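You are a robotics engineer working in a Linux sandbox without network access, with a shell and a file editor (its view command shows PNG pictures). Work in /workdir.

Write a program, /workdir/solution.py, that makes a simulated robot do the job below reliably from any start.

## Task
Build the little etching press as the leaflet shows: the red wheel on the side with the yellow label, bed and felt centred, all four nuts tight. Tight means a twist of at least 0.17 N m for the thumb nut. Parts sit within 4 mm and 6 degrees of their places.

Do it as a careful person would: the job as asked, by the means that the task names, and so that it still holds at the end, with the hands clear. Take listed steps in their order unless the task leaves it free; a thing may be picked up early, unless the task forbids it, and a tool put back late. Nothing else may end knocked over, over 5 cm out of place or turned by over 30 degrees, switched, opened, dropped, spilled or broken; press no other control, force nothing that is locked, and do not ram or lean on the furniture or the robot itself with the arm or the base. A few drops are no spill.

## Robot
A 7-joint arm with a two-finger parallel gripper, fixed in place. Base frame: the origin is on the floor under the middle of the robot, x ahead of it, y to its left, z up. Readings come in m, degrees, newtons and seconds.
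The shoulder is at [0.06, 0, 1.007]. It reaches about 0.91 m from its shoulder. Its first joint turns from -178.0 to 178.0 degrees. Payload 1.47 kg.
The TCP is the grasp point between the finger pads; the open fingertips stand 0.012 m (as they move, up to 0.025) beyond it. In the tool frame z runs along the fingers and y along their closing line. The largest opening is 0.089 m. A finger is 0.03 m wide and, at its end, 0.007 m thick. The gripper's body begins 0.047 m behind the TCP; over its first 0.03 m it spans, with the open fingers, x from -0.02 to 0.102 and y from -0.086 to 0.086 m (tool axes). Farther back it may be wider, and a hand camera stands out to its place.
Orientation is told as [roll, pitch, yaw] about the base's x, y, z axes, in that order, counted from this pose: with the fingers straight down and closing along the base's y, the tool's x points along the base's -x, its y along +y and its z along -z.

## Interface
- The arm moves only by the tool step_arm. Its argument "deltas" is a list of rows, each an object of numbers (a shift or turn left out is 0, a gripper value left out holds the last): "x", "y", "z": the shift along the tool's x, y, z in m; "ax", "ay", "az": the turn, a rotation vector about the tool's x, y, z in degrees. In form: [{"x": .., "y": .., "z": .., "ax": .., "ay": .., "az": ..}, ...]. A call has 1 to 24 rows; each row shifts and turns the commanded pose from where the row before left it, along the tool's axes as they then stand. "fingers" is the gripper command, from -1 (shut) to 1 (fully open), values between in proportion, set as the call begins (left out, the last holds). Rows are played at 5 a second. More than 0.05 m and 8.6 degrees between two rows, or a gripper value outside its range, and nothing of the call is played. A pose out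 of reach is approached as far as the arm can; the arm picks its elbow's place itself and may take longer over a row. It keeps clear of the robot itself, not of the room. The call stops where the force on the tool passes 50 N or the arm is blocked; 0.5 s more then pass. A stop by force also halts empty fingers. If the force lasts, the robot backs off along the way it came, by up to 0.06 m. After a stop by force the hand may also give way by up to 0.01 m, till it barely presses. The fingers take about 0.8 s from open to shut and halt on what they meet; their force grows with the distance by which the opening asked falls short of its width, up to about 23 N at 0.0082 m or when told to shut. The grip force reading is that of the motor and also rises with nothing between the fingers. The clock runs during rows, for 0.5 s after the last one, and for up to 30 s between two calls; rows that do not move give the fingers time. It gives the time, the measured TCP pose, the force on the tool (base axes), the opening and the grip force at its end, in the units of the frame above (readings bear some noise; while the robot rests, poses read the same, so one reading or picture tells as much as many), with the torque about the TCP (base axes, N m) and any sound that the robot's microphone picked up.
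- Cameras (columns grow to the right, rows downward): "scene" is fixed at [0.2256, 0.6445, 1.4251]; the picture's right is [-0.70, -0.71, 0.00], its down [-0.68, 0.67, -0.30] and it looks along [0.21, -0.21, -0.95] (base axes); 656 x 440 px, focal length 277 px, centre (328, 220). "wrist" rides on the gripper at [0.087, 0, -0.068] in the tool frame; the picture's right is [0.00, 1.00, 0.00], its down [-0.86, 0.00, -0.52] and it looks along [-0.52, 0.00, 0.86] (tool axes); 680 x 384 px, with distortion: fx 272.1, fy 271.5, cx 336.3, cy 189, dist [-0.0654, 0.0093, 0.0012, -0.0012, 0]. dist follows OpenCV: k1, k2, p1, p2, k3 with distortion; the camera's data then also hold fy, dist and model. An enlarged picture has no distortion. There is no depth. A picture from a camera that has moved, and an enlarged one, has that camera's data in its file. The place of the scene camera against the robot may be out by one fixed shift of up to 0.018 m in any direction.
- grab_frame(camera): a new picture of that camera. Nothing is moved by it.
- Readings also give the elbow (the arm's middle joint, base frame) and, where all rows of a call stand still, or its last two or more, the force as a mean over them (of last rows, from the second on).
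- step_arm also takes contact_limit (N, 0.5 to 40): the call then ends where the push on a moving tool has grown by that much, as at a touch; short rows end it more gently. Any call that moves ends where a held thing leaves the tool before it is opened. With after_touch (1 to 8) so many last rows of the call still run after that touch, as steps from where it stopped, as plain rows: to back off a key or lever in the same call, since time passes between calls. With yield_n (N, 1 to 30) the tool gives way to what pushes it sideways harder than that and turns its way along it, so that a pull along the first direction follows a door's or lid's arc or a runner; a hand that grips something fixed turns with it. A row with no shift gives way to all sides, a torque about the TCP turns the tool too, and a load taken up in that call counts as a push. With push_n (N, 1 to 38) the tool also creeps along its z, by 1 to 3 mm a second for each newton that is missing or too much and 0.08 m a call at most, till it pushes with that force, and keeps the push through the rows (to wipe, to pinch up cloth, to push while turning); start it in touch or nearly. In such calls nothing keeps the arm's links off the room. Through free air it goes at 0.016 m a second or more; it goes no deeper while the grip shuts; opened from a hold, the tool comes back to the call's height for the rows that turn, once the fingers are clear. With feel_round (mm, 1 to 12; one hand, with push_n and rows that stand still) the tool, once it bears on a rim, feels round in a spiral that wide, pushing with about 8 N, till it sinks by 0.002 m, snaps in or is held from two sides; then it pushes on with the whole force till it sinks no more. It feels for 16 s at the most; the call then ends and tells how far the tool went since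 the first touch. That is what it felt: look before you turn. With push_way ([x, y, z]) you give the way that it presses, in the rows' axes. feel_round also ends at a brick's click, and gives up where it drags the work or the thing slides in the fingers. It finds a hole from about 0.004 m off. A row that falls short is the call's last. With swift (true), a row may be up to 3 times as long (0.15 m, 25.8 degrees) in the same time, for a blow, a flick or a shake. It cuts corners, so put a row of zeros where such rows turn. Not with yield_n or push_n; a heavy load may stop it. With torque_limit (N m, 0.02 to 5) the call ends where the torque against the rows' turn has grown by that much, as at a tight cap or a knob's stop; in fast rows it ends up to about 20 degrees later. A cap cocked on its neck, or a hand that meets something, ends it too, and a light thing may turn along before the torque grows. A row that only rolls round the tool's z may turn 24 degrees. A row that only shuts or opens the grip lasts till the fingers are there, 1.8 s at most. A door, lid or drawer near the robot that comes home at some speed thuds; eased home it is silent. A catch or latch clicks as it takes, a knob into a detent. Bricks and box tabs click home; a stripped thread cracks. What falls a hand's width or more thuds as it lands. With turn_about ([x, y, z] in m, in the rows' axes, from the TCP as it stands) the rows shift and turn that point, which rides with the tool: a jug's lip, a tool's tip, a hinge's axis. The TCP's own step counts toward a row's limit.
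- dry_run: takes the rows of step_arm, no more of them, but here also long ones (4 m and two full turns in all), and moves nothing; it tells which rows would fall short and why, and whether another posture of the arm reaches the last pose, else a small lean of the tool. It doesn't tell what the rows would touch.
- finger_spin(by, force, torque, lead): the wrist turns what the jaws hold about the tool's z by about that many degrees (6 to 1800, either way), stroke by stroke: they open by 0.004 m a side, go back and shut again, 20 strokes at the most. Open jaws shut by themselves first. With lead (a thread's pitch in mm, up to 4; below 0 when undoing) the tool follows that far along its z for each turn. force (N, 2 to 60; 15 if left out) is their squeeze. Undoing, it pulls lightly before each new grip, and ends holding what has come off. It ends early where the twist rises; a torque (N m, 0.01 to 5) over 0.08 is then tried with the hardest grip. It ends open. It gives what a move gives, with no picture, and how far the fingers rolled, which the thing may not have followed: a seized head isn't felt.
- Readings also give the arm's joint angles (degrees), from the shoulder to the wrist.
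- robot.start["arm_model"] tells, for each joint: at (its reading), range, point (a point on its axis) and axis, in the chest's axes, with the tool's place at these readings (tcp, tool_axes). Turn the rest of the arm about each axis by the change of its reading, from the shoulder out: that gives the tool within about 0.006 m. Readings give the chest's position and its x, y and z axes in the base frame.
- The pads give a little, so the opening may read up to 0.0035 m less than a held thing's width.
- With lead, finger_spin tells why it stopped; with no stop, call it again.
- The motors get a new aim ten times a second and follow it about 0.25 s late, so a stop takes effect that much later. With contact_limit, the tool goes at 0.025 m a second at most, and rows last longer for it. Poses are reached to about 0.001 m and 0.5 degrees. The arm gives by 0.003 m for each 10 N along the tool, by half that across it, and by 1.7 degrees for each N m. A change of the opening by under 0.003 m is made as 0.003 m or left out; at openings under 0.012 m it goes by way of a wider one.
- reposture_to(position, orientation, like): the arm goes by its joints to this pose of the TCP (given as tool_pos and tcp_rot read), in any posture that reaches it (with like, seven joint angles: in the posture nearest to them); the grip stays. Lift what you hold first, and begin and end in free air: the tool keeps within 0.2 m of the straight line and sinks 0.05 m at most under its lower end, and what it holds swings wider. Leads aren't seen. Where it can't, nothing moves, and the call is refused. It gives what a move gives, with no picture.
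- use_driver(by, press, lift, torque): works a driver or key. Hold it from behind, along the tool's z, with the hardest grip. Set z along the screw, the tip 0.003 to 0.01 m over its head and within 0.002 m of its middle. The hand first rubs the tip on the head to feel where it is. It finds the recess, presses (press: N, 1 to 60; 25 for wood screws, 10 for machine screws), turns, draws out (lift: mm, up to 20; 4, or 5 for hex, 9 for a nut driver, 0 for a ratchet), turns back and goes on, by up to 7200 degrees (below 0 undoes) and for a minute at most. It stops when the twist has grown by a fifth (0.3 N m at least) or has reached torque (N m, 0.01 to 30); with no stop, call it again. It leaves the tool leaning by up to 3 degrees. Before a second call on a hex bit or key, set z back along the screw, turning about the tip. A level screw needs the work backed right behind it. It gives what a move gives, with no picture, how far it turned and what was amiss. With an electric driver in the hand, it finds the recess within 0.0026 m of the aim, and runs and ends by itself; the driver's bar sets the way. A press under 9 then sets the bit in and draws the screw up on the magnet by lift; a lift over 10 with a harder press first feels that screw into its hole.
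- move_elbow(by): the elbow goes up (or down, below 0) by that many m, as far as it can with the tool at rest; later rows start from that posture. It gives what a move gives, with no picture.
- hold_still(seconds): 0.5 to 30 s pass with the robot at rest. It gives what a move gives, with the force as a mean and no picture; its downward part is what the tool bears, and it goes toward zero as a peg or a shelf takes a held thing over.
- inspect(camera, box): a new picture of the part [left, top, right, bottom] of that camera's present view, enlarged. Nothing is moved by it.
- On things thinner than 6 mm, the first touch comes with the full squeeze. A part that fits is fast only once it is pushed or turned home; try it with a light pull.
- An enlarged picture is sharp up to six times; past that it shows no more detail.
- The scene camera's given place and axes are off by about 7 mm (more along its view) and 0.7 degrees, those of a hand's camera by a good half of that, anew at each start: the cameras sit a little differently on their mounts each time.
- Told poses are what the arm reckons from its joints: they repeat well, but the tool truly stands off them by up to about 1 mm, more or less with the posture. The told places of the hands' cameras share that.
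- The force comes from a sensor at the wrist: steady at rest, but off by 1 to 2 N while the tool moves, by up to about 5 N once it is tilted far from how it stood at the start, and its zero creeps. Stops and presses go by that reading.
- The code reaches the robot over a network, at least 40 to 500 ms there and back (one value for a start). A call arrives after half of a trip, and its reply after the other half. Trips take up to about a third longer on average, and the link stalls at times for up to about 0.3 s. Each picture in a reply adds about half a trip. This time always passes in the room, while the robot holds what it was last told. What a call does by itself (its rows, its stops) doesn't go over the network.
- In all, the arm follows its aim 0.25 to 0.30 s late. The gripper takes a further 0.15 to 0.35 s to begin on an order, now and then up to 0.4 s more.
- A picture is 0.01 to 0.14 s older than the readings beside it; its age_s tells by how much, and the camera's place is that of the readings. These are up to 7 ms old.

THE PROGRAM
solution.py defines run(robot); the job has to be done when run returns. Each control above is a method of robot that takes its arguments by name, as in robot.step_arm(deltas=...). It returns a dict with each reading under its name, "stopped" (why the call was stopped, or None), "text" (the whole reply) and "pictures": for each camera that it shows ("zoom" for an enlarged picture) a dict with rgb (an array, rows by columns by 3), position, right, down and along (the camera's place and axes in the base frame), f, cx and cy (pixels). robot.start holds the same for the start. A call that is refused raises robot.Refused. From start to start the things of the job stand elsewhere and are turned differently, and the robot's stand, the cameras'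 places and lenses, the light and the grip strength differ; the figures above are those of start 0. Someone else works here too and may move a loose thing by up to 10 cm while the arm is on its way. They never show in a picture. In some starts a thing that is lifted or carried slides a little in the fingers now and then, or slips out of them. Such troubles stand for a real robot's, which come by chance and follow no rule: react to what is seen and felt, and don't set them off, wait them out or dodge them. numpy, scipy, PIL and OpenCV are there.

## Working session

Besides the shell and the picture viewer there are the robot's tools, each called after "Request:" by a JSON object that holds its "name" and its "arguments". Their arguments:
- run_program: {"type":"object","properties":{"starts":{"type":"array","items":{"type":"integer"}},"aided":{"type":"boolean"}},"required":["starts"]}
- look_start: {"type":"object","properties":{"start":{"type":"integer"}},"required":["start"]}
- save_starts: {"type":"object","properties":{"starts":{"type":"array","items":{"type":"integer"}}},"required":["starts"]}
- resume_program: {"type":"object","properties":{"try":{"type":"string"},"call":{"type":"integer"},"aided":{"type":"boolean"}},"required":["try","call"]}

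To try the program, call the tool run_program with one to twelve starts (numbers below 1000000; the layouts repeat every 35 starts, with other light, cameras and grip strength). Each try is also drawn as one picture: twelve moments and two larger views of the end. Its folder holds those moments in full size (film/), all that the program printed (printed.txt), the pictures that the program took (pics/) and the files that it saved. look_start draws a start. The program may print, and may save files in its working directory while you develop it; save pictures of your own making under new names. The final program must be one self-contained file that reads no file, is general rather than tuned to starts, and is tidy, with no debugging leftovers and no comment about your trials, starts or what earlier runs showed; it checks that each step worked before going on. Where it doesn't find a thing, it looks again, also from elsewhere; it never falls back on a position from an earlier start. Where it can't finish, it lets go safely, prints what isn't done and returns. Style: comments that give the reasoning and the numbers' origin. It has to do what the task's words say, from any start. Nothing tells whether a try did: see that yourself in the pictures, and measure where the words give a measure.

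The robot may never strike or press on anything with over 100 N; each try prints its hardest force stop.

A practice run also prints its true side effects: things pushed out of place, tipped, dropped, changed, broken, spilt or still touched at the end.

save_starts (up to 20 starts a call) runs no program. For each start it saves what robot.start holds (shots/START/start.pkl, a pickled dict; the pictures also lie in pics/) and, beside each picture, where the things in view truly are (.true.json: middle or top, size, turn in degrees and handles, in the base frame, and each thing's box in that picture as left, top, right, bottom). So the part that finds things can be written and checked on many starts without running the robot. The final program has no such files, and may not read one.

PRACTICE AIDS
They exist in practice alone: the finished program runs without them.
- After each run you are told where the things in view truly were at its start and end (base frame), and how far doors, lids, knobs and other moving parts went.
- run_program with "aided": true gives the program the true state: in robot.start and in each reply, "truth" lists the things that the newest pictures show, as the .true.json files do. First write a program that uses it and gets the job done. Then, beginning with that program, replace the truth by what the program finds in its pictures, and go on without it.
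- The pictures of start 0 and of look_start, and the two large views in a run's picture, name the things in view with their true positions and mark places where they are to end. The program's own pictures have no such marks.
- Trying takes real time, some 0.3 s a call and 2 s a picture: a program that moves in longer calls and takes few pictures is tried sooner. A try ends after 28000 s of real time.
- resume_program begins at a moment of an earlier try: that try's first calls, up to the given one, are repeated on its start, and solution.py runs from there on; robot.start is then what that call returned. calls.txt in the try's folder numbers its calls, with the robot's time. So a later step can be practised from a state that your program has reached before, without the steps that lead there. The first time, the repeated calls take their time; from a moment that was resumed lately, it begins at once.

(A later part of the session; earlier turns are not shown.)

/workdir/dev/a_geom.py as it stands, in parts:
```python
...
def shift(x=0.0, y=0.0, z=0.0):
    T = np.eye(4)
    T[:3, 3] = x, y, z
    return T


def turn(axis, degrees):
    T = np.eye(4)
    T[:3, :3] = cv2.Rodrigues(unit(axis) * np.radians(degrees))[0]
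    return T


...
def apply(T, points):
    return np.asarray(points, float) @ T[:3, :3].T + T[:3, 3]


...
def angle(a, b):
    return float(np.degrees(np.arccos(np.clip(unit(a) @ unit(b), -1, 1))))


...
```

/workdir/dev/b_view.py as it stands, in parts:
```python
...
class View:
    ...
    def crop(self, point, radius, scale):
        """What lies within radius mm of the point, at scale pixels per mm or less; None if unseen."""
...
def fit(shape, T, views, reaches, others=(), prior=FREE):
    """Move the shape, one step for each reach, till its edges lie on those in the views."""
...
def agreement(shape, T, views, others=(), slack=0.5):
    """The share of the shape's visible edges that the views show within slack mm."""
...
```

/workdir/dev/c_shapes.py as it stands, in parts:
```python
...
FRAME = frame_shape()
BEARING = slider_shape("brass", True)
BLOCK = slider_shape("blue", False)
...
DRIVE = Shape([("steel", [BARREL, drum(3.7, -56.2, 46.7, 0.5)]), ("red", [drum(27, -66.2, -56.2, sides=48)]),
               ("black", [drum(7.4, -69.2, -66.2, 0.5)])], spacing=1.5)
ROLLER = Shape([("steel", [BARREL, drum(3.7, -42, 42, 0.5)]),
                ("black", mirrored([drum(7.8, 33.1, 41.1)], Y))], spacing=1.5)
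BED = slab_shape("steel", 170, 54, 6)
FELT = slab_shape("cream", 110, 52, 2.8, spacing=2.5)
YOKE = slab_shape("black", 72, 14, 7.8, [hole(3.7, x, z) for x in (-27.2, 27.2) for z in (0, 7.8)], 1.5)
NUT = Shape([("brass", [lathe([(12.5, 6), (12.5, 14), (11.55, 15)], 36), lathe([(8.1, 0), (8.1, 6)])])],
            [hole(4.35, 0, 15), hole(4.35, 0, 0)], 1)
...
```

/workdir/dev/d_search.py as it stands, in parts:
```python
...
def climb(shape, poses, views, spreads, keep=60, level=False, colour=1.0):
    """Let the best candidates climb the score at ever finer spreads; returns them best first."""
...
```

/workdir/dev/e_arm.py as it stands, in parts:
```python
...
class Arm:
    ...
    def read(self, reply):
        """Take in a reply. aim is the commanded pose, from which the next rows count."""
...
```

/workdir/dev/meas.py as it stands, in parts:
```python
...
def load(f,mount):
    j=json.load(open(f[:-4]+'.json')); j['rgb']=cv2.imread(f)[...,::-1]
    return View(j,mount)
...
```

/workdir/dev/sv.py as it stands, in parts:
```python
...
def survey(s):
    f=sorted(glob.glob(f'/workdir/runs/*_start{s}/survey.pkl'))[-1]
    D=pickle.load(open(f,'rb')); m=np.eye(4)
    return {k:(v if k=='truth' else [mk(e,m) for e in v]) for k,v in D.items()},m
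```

View /workdir/m.png

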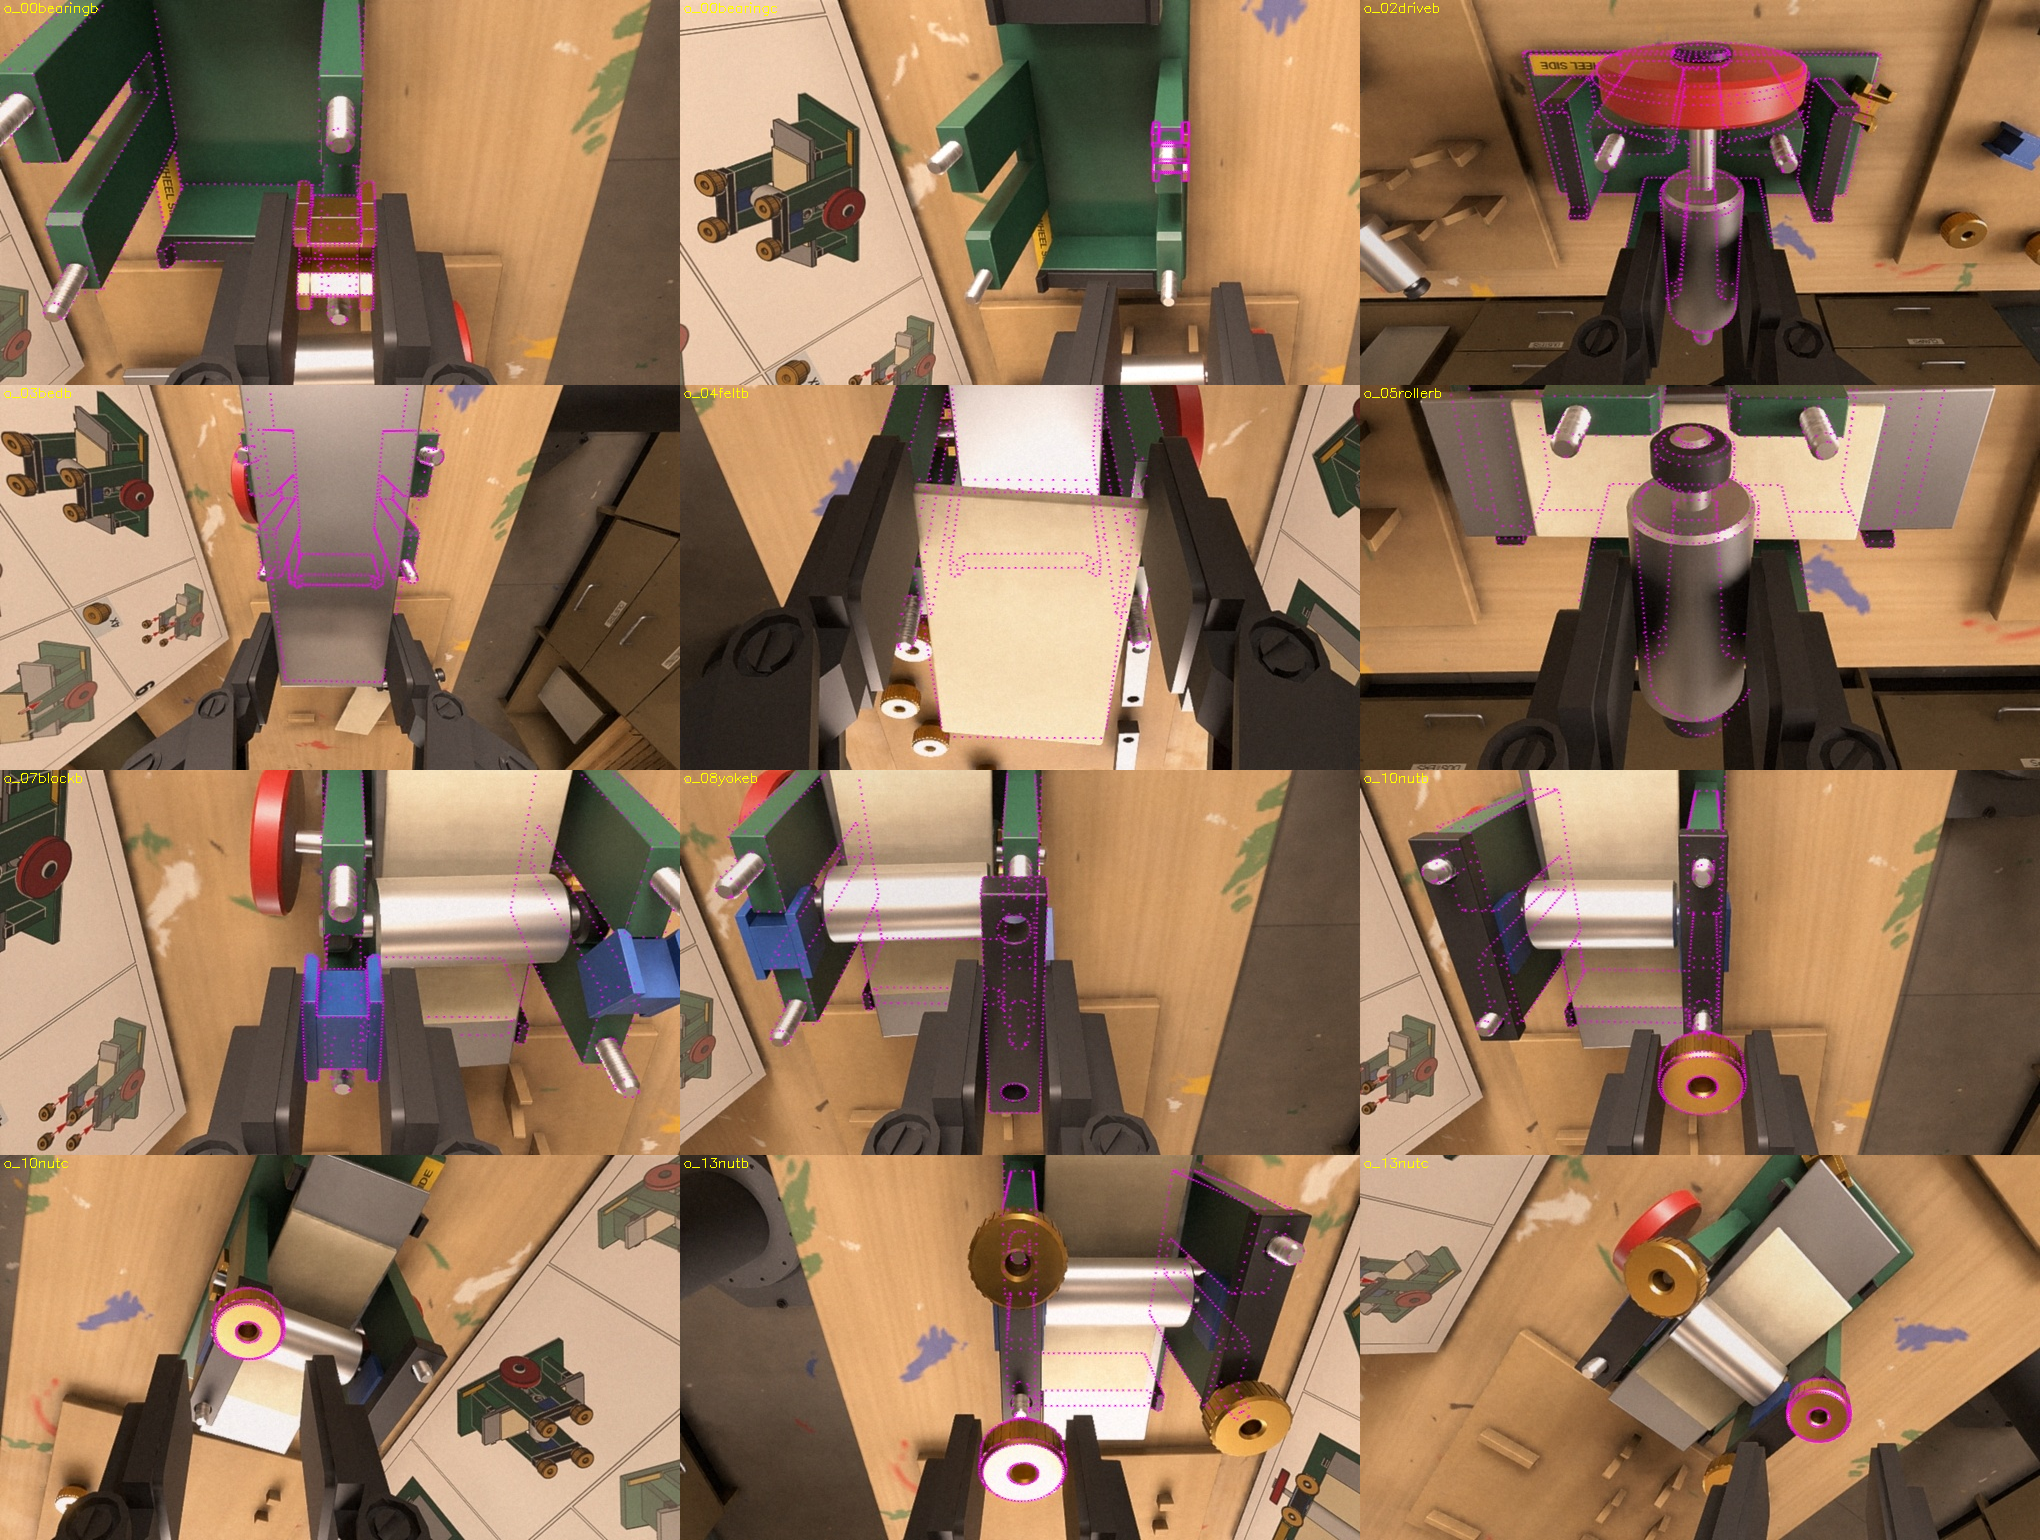

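```bash
cd /workdir; cat > dev/t1.py <<'E'
exec(open('/workdir/dev/sv.py').read())
C=pickle.load(open('dev/cal5.pkl','rb'))
N={'drive roller':DRIVE,'press bed':BED,'felt pad':FELT,'top roller':ROLLER,'brass bearing':BEARING,'pressure block':BLOCK,'yoke bar':YOKE,'thumb nut':NUT}
ims=[]; out={}
for s in C:
    D,m=survey(s); m[:]=C[s][1]; out[s]=[(FRAME,C[s][0])]; t0=time.time()
    for t in D['truth']:
        if t['name'] not in N: continue
        sh=N[t['name']]; c=1000*np.array(t['centre'])
        V=[v for v in (v.crop(c,sh.radius+6,3) for v in D['pano']) if v]
        if t['tilt']<2: P=np.array([shift(*c)@turn(Z,t['yaw'])@shift(*-sh.middle)])
        else: P=np.array([shift(*c)@turn(Z,a)@turn(X,t['tilt'])@turn(Z,b)@shift(*-sh.middle) for a in range(0,360,12) for b in range(0,360,12)])
        P=climb(sh,P,V,(2,1,.5),20,colour=0)
        P=[fit(sh,p,V,(1.5,1,.7,.5)) for p in P[:4]]; T=max(P,key=lambda p:agreement(sh,p,V))
        out[s].append((t['name'],T)); print(s,t['name'],t['tilt'],round(angle(T[:3,2],Z)),len(V),(apply(T,sh.middle)-c).round(1),round(agreement(sh,T,V),2)) if s in(3,9,10) else 0
    out[s][0]=('press frame',C[s][0])
pickle.dump(out,open('dev/poses.pkl','wb'))
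E
time python3 dev/t1.py
```

```text
3 drive roller 15 16 3 [-0.5 -0.7 -0.1] 0.55
3 press bed 0 2 3 [-2.8  0.9 -2.7] 0.59
3 felt pad 0 1 3 [-1.1 -1.1 -0.2] 0.65
3 top roller 12 14 3 [-1.6 -0.3 -0.7] 0.62
3 brass bearing 0 1 3 [-0.7 -0.2 -0.6] 0.72
3 pressure block 0 1 3 [ 0.3  0.1 -0.2] 0.78
3 yoke bar 0 1 3 [-0.4  0.4 -0.3] 0.73
3 brass bearing 0 1 3 [-0.5 -0.2 -0.4] 0.64
3 pressure block 25 24 2 [0.4 0.6 0. ] 0.88
3 yoke bar 0 2 3 [-0.2  0.7 -0.4] 0.71
3 thumb nut 0 1 3 [ 0.  -0.2 -0.1] 0.58
3 thumb nut 0 0 3 [-0.4  0.6  0.3] 0.6
3 thumb nut 0 1 3 [-0.2  0.5  0.4] 0.59
3 thumb nut 0 2 3 [-0.3  0.5  0.1] 0.59
9 drive roller 1 3 3 [ 0.4 -2.  -0.4] 0.67
9 press bed 0 1 3 [ 1.3 -1.3 -1.4] 0.61
9 felt pad 120 119 3 [ 0.5 -1.1 -0.4] 0.53
9 top roller 7 0 3 [-0.1 -0.8 -0.7] 0.52
9 brass bearing 0 1 3 [-0.3 -2.   0.4] 0.8
9 pressure block 0 7 3 [-0.9 -0.5 -0.1] 0.53
9 yoke bar 0 1 3 [ 0.1 -1.8  0.4] 0.79
9 brass bearing 0 1 3 [ 0.4 -2.4  0.6] 0.68
9 pressure block 0 0 3 [ 0.4 -1.8  0.7] 0.83
9 yoke bar 0 1 3 [-0.1 -1.7  0.5] 0.79
9 thumb nut 0 3 3 [ 1.  -1.   0.8] 0.64
9 thumb nut 0 1 3 [-0.2 -1.3  1. ] 0.63
9 thumb nut 0 1 3 [-0.3 -1.5  1.3] 0.64
9 thumb nut 0 2 3 [-0.3 -1.5  1.6] 0.64
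10 drive roller 1 1 3 [-1.  -0.9 -0.1] 0.6
10 press bed 0 4 3 [-0.4 -0.6 -1.7] 0.57
10 felt pad 0 0 3 [-1.  -0.6  0.2] 0.86
10 top roller 0 0 3 [-0.9 -0.4 -0.2] 0.62
10 brass bearing 0 1 3 [-0.7 -0.7  0.4] 0.7
10 pressure block 90 91 3 [-1.1 -0.7  0.9] 0.72
10 yoke bar 0 1 3 [-0.7 -0.8  0.4] 0.76
10 brass bearing 0 1 3 [-0.7 -0.6  0.6] 0.72
10 pressure block 0 1 2 [-0.5 -0.5  1. ] 0.78
10 yoke bar 0 1 3 [-0.6 -0.6  0.5] 0.72
10 thumb nut 51 52 3 [-1.  -0.6  0.6] 0.67
10 thumb nut 0 1 3 [-0.7 -0.7  0.8] 0.61
10 thumb nut 0 1 3 [-0.8 -0.5  1. ] 0.59
10 thumb nut 0 0 2 [-1.   0.2  2. ] 0.61
real	0m19.386s
user	0m18.887s
sys	0m0.432s
```

```bash
cd /workdir && ls -la . dev runs | head -80 && cat build.sh && cat dev/a_geom.py
```

```text
.:
total 16824
drwxr-xr-x  8 agent agent    4096 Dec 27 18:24 .
drwxr-xr-x 22 root  root     4096 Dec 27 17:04 ..
drwxr-xr-x  2 agent agent    4096 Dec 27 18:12 __pycache__
-rwxr-xr-x  1 agent agent     172 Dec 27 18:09 build.sh
drwxr-xr-x  2 agent agent    4096 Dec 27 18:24 dev
-rw-r--r--  1 agent agent       0 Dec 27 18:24 log.txt
-rw-r--r--  1 agent agent 4887115 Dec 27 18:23 m.png
-rw-r--r--  1 agent agent 4348276 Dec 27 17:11 m0.png
-rw-r--r--  1 agent agent 4327276 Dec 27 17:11 m1.png
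-rw-r--r--  1 agent agent 3561390 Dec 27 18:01 m2.png
-rw-r--r--  1 agent agent     654 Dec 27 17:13 mont.py
drwxr-xr-x  2 agent agent    4096 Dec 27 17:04 pics
drwxr-xr-x 23 agent agent    4096 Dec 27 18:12 runs
drwxr-xr-x 22 agent agent    4096 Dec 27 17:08 shots
-rw-r--r--  1 agent agent   48381 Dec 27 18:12 solution.py
drwxr-xr-x  3 agent agent    4096 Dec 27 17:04 start0
-rw-r--r--  1 agent agent    1033 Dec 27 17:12 tab.py

dev:
total 204
drwxr-xr-x 2 agent agent  4096 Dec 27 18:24 .
drwxr-xr-x 8 agent agent  4096 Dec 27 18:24 ..
-rw-r--r-- 1 agent agent  9179 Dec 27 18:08 a_geom.py
-rw-r--r-- 1 agent agent 10506 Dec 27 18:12 b_view.py
-rw-r--r-- 1 agent agent  2481 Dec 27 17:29 base0.py
-rw-r--r-- 1 agent agent  6523 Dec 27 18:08 c_shapes.py
-rw-r--r-- 1 agent agent  8594 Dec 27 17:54 cal1.pkl
-rw-r--r-- 1 agent agent  4080 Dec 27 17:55 cal2.pkl
-rw-r--r-- 1 agent agent  4364 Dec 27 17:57 cal3.pkl
-rw-r--r-- 1 agent agent  4320 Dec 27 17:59 cal4.pkl
-rw-r--r-- 1 agent agent  4010 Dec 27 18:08 cal5.pkl
-rw-r--r-- 1 agent agent  4251 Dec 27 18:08 d_search.py
-rw-r--r-- 1 agent agent  2408 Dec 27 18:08 d_tcalib.py
-rw-r--r-- 1 agent agent  9133 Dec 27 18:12 e_arm.py
-rw-r--r-- 1 agent agent  2175 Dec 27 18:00 frame_fit.pkl
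-rw-r--r-- 1 agent agent   650 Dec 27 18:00 m_f11.py
-rw-r--r-- 1 agent agent  1577 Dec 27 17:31 m_frame.py
-rw-r--r-- 1 agent agent  1552 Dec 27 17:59 m_joint.py
-rw-r--r-- 1 agent agent  2519 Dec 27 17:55 m_joint2.py
-rw-r--r-- 1 agent agent  4172 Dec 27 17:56 m_joint3.py
-rw-r--r-- 1 agent agent  4320 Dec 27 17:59 m_joint4.py
-rw-r--r-- 1 agent agent  3023 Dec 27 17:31 m_parts.py
-rw-r--r-- 1 agent agent  2916 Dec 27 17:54 meas.py
-rw-r--r-- 1 agent agent 31668 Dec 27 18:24 poses.pkl
-rw-r--r-- 1 agent agent  1528 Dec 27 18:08 sv.py
-rw-r--r-- 1 agent agent  1160 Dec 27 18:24 t1.py
-rw-r--r-- 1 agent agent   794 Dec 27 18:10 t2.py
-rw-r--r-- 1 agent agent   897 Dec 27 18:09 x_noise.py
-rw-r--r-- 1 agent agent  6381 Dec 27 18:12 x_phys.py

runs:
total 92
drwxr-xr-x 23 agent agent 4096 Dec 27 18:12 .
drwxr-xr-x  8 agent agent 4096 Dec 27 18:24 ..
drwxr-xr-x  4 agent agent 4096 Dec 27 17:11 002_start0
drwxr-xr-x  4 agent agent 4096 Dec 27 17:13 003_start16
drwxr-xr-x  4 agent agent 4096 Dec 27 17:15 004_start11
drwxr-xr-x  4 agent agent 4096 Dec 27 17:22 005_start11
drwxr-xr-x  4 agent agent 4096 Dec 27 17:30 006_start11
drwxr-xr-x  4 agent agent 4096 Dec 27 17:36 007_start10
drwxr-xr-x  4 agent agent 4096 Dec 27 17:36 007_start9
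drwxr-xr-x  4 agent agent 4096 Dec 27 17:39 008_start0
drwxr-xr-x  4 agent agent 4096 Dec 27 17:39 008_start1
drwxr-xr-x  4 agent agent 4096 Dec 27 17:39 008_start10
drwxr-xr-x  4 agent agent 4096 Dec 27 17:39 008_start13
drwxr-xr-x  4 agent agent 4096 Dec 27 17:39 008_start2
drwxr-xr-x  4 agent agent 4096 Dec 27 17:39 008_start3
drwxr-xr-x  4 agent agent 4096 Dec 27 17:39 008_start4
drwxr-xr-x  4 agent agent 4096 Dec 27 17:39 008_start5
drwxr-xr-x  4 agent agent 4096 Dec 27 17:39 008_start6
drwxr-xr-x  4 agent agent 4096 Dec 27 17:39 008_start7
drwxr-xr-x  4 agent agent 4096 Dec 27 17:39 008_start8
drwxr-xr-x  4 agent agent 4096 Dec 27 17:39 008_start9
drwxr-xr-x  4 agent agent 4096 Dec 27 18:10 009_start0
drwxr-xr-x  4 agent agent 4096 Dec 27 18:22 010_start0
#!/bin/bash
# build.sh [extra files]: concatenates the modules into solution.py
cd /workdir; cat $(ls dev/[a-l]_*.py) "$@" > solution.py; python3 -m py_compile solution.py
import copy
import functools
import itertools

import cv2
import numpy as np
from scipy.spatial import ConvexHull
from scipy.spatial.transform import Rotation

# ---------------------------------------------------------------------------
# Poses are 4 x 4 matrices. Lengths are in mm and angles in degrees; only the
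# Arm and View classes see the robot's metres.
# ---------------------------------------------------------------------------
X, Y, Z = np.eye(3)


def unit(v):
    v = np.asarray(v, float)
    return v / np.maximum(np.linalg.norm(v, axis=-1, keepdims=True), 1e-12)


def shift(x=0.0, y=0.0, z=0.0):
    T = np.eye(4)
    T[:3, 3] = x, y, z
    return T


def turn(axis, degrees):
    T = np.eye(4)
    T[:3, :3] = cv2.Rodrigues(unit(axis) * np.radians(degrees))[0]
    return T


def pose(R, p):
    T = np.eye(4)
    T[:3, :3], T[:3, 3] = R, p
    return T


def inv(T):
    return pose(T[:3, :3].T, -T[:3, :3].T @ T[:3, 3])


def apply(T, points):
    return np.asarray(points, float) @ T[:3, :3].T + T[:3, 3]


def rotvec(R):
    return np.degrees(Rotation.from_matrix(R[:3, :3]).as_rotvec())


def angle(a, b):
    return float(np.degrees(np.arccos(np.clip(unit(a) @ unit(b), -1, 1))))


def heading(v):
    return float(np.degrees(np.arctan2(v[1], v[0])))


def wrap(degrees):
    return (degrees + 180) % 360 - 180


def gap(A, B):
    """Distance and angle between two poses."""
    return np.linalg.norm(A[:3, 3] - B[:3, 3]), np.linalg.norm(rotvec(inv(A) @ B))


def nudged(T, step):
    """T shifted by step[:3] and turned about its own origin by step[3:] (rad), in outer axes."""
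    return pose(cv2.Rodrigues(np.array(step[3:6]))[0] @ T[:3, :3], T[:3, 3] + step[:3])


def aligning(a, b):
    """The shortest turn that takes direction a to direction b."""
    axis = np.cross(a, b)
    if np.linalg.norm(axis) < 1e-9:
        axis = np.cross(a, [0.3, 0.5, 0.8])
    return turn(axis, angle(a, b))


def blend(A, B, share):
    """The pose that lies this share of the way from A to B."""
    step = np.r_[B[:3, 3] - A[:3, 3], np.radians(rotvec(B @ inv(A)))]
    return nudged(A, step * share)


def sphere_points(count):
    """Evenly spread directions (a Fibonacci spiral)."""
    z = 1 - (2 * np.arange(count) + 1) / count
    phi = np.arange(count) * np.pi * (3 - np.sqrt(5))
    return np.c_[np.sqrt(1 - z * z) * np.cos(phi), np.sqrt(1 - z * z) * np.sin(phi), z]


DIRECTIONS = sphere_points(300)  # about 12 degrees apart


# ---------------------------------------------------------------------------
# Shapes: every thing is a union of convex solids, each given by its corners.
# ---------------------------------------------------------------------------
def box(xs, ys, zs):
    return np.array(list(itertools.product(xs, ys, zs)), float)


def lathe(profile, sides=24):
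    """A convex solid of revolution about z from (radius, z) pairs."""
    phi = np.arange(sides) * 2 * np.pi / sides
    return np.array([(r * np.cos(a), r * np.sin(a), z) for r, z in profile for a in phi])


def prism(outline, axis, a, b):
    """A flat outline drawn out from a to b along the axis with that number."""
    return np.array([np.insert(np.array(p, float), axis, t) for p in outline for t in (a, b)])


def mirrored(solids, *axes):
    for axis in axes:
        solids = solids + [s * (1 - 2 * axis) for s in solids]
    return solids


class Solids:
    """A union of convex solids, as half-spaces, for distance and sight tests."""

    def __init__(self, solids):
        planes = [np.unique(ConvexHull(corners).equations.round(5) + 0.0, axis=0) for corners in solids]
        self.planes = np.vstack(planes).astype(np.float32)
        self.first = np.cumsum([0] + [len(p) for p in planes[:-1]])
        self.each, self.corners = solids, np.vstack(solids)
        self.middle = (self.corners.min(0) + self.corners.max(0)) / 2
        self.radius = np.linalg.norm(self.corners - self.middle, axis=1).max()

    def heights(self, points):
        return self.planes[:, :3] @ np.asarray(points, np.float32).T + self.planes[:, 3:]

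    def distance(self, points):
        """Below 0 inside; outside it never exceeds the true distance."""
        return np.maximum.reduceat(self.heights(points), self.first).min(0)

    def hides(self, points, eye):
        """Which points have a solid between themselves and the eye.

        The solids are shrunk by 0.2 mm, so that no edge hides itself.
        """
        near, far = self.heights(points) + 0.2, self.heights([eye]) + 0.2
        with np.errstate(divide="ignore", invalid="ignore"):
            cut = near / (near - far)
        enter = np.where(near > 0, np.where(far < 0, cut, 2), 0)
        leave = np.where((near <= 0) & (far > 0), cut, 1)
        return (np.maximum.reduceat(enter, self.first) < np.minimum.reduceat(leave, self.first)).any(0)


class Shape(Solids):
    """A thing's solids, with sample points on its edges and on its faces.

    paints: (colour, solids) pairs. marks: (closed outline, face normal) pairs
    for holes and labels, which show as edges but do not change the solid.
    """

    def __init__(self, paints, marks=(), spacing=2.0):
        super().__init__([corners for _, solids in paints for corners in solids])
        self._aspects = {}
        edges, skin = [], []
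        random = np.random.default_rng(0)
        for colour, solids in paints:
            for corners in solids:
                hull = ConvexHull(corners)
                normals = hull.equations[:, :3]
                for i, triangle in enumerate(hull.simplices):
                    for k, j in enumerate(hull.neighbors[i]):
                        if i < j and normals[i] @ normals[j] < 0.9999:
                            edges.append((*corners[np.delete(triangle, k)], normals[i], normals[j]))
                    a, b, c = corners[triangle]
                    area = np.linalg.norm(np.cross(b - a, c - a)) / 2
                    count = int(area / (1.5 * spacing) ** 2 + random.random())
                    skin += [(w @ corners[triangle], normals[i], colour) for w in random.dirichlet([1] * 3, count)]
        points, normals, colours = (np.array(column) for column in zip(*skin))
        bare = self.distance(points + 0.3 * normals) > 0.1
        self.skin, self.skin_normal, self.skin_colour = points[bare], normals[bare], colours[bare]

        point, along, left, right = self._sample(edges, spacing)
        # Where two solids meet flush there is no edge to be seen: of a ring of
        # points round it, about half or all then lie inside the union.
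        phi = (np.arange(24) + 0.5) * np.pi / 12
        ring = np.cos(phi)[:, None, None] * left + np.sin(phi)[:, None, None] * np.cross(along, left)
        inside = np.array([self.distance(point + 0.2 * r) < 0 for r in ring]).sum(0)
        smooth = (left * right).sum(1) > 0.92
        keep = np.where(smooth, inside < 14, (np.abs(inside - 12) > 0) & (inside < 23))
        columns = [c[keep] for c in (point, along, left, right, smooth)]
        if marks:
            drawn = self._sample([(a, b, n, n) for outline, n in marks
                                  for a, b in zip(outline, np.roll(outline, 1, 0))], spacing / 1.5)
            drawn.append(np.zeros(len(drawn[0]), bool))
            columns = [np.concatenate(pair) for pair in zip(columns, drawn)]
        self.point, self.along, self.left, self.right, self.smooth = columns

    @staticmethod
    def _sample(edges, spacing):
        rows, owed = [], 0.5
        for a, b, left, right in edges:
            owed += np.linalg.norm(b - a) / spacing
            count, owed = int(owed), owed % 1
            rows += [(a + (b - a) * (k + 0.5) / count, unit(b - a), left, right) for k in range(count)]
        return [np.array(column) for column in zip(*rows)]

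    def keep_edges(self, keep):
        self.point, self.along, self.left, self.right, self.smooth = (
            column[keep] for column in (self.point, self.along, self.left, self.right, self.smooth))

    def seen_edges(self, eye):
        """The edge samples that show from the eye (given in the thing's own axes).

        A round surface has an edge only where it turns away from the eye.
        """
        sight = unit(eye - self.point)
        left, right = (self.left * sight).sum(1), (self.right * sight).sum(1)
        index = np.flatnonzero(np.where(self.smooth, left * right < 0, np.maximum(left, right) > 0.05))
        return index[~self.hides(self.point[index], eye)]

    def seen_skin(self, eye):
        index = np.flatnonzero((self.skin_normal * unit(eye - self.skin)).sum(1) > 0.2)
        return index[~self.hides(self.skin[index], eye)]

    def aspect(self, k):
        """An even choice of the edge and face samples that show from DIRECTIONS[k]."""
        if k not in self._aspects:
            eye = self.middle + DIRECTIONS[k] * (300 + 2 * self.radius)
            self._aspects[k] = [np.resize(index if len(index) else 0, count) if len(index) < count
                                else index[np.arange(count) * len(index) // count]
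                                for index, count in ((self.seen_edges(eye), 96), (self.seen_skin(eye), 48))]
        return self._aspects[k]
```

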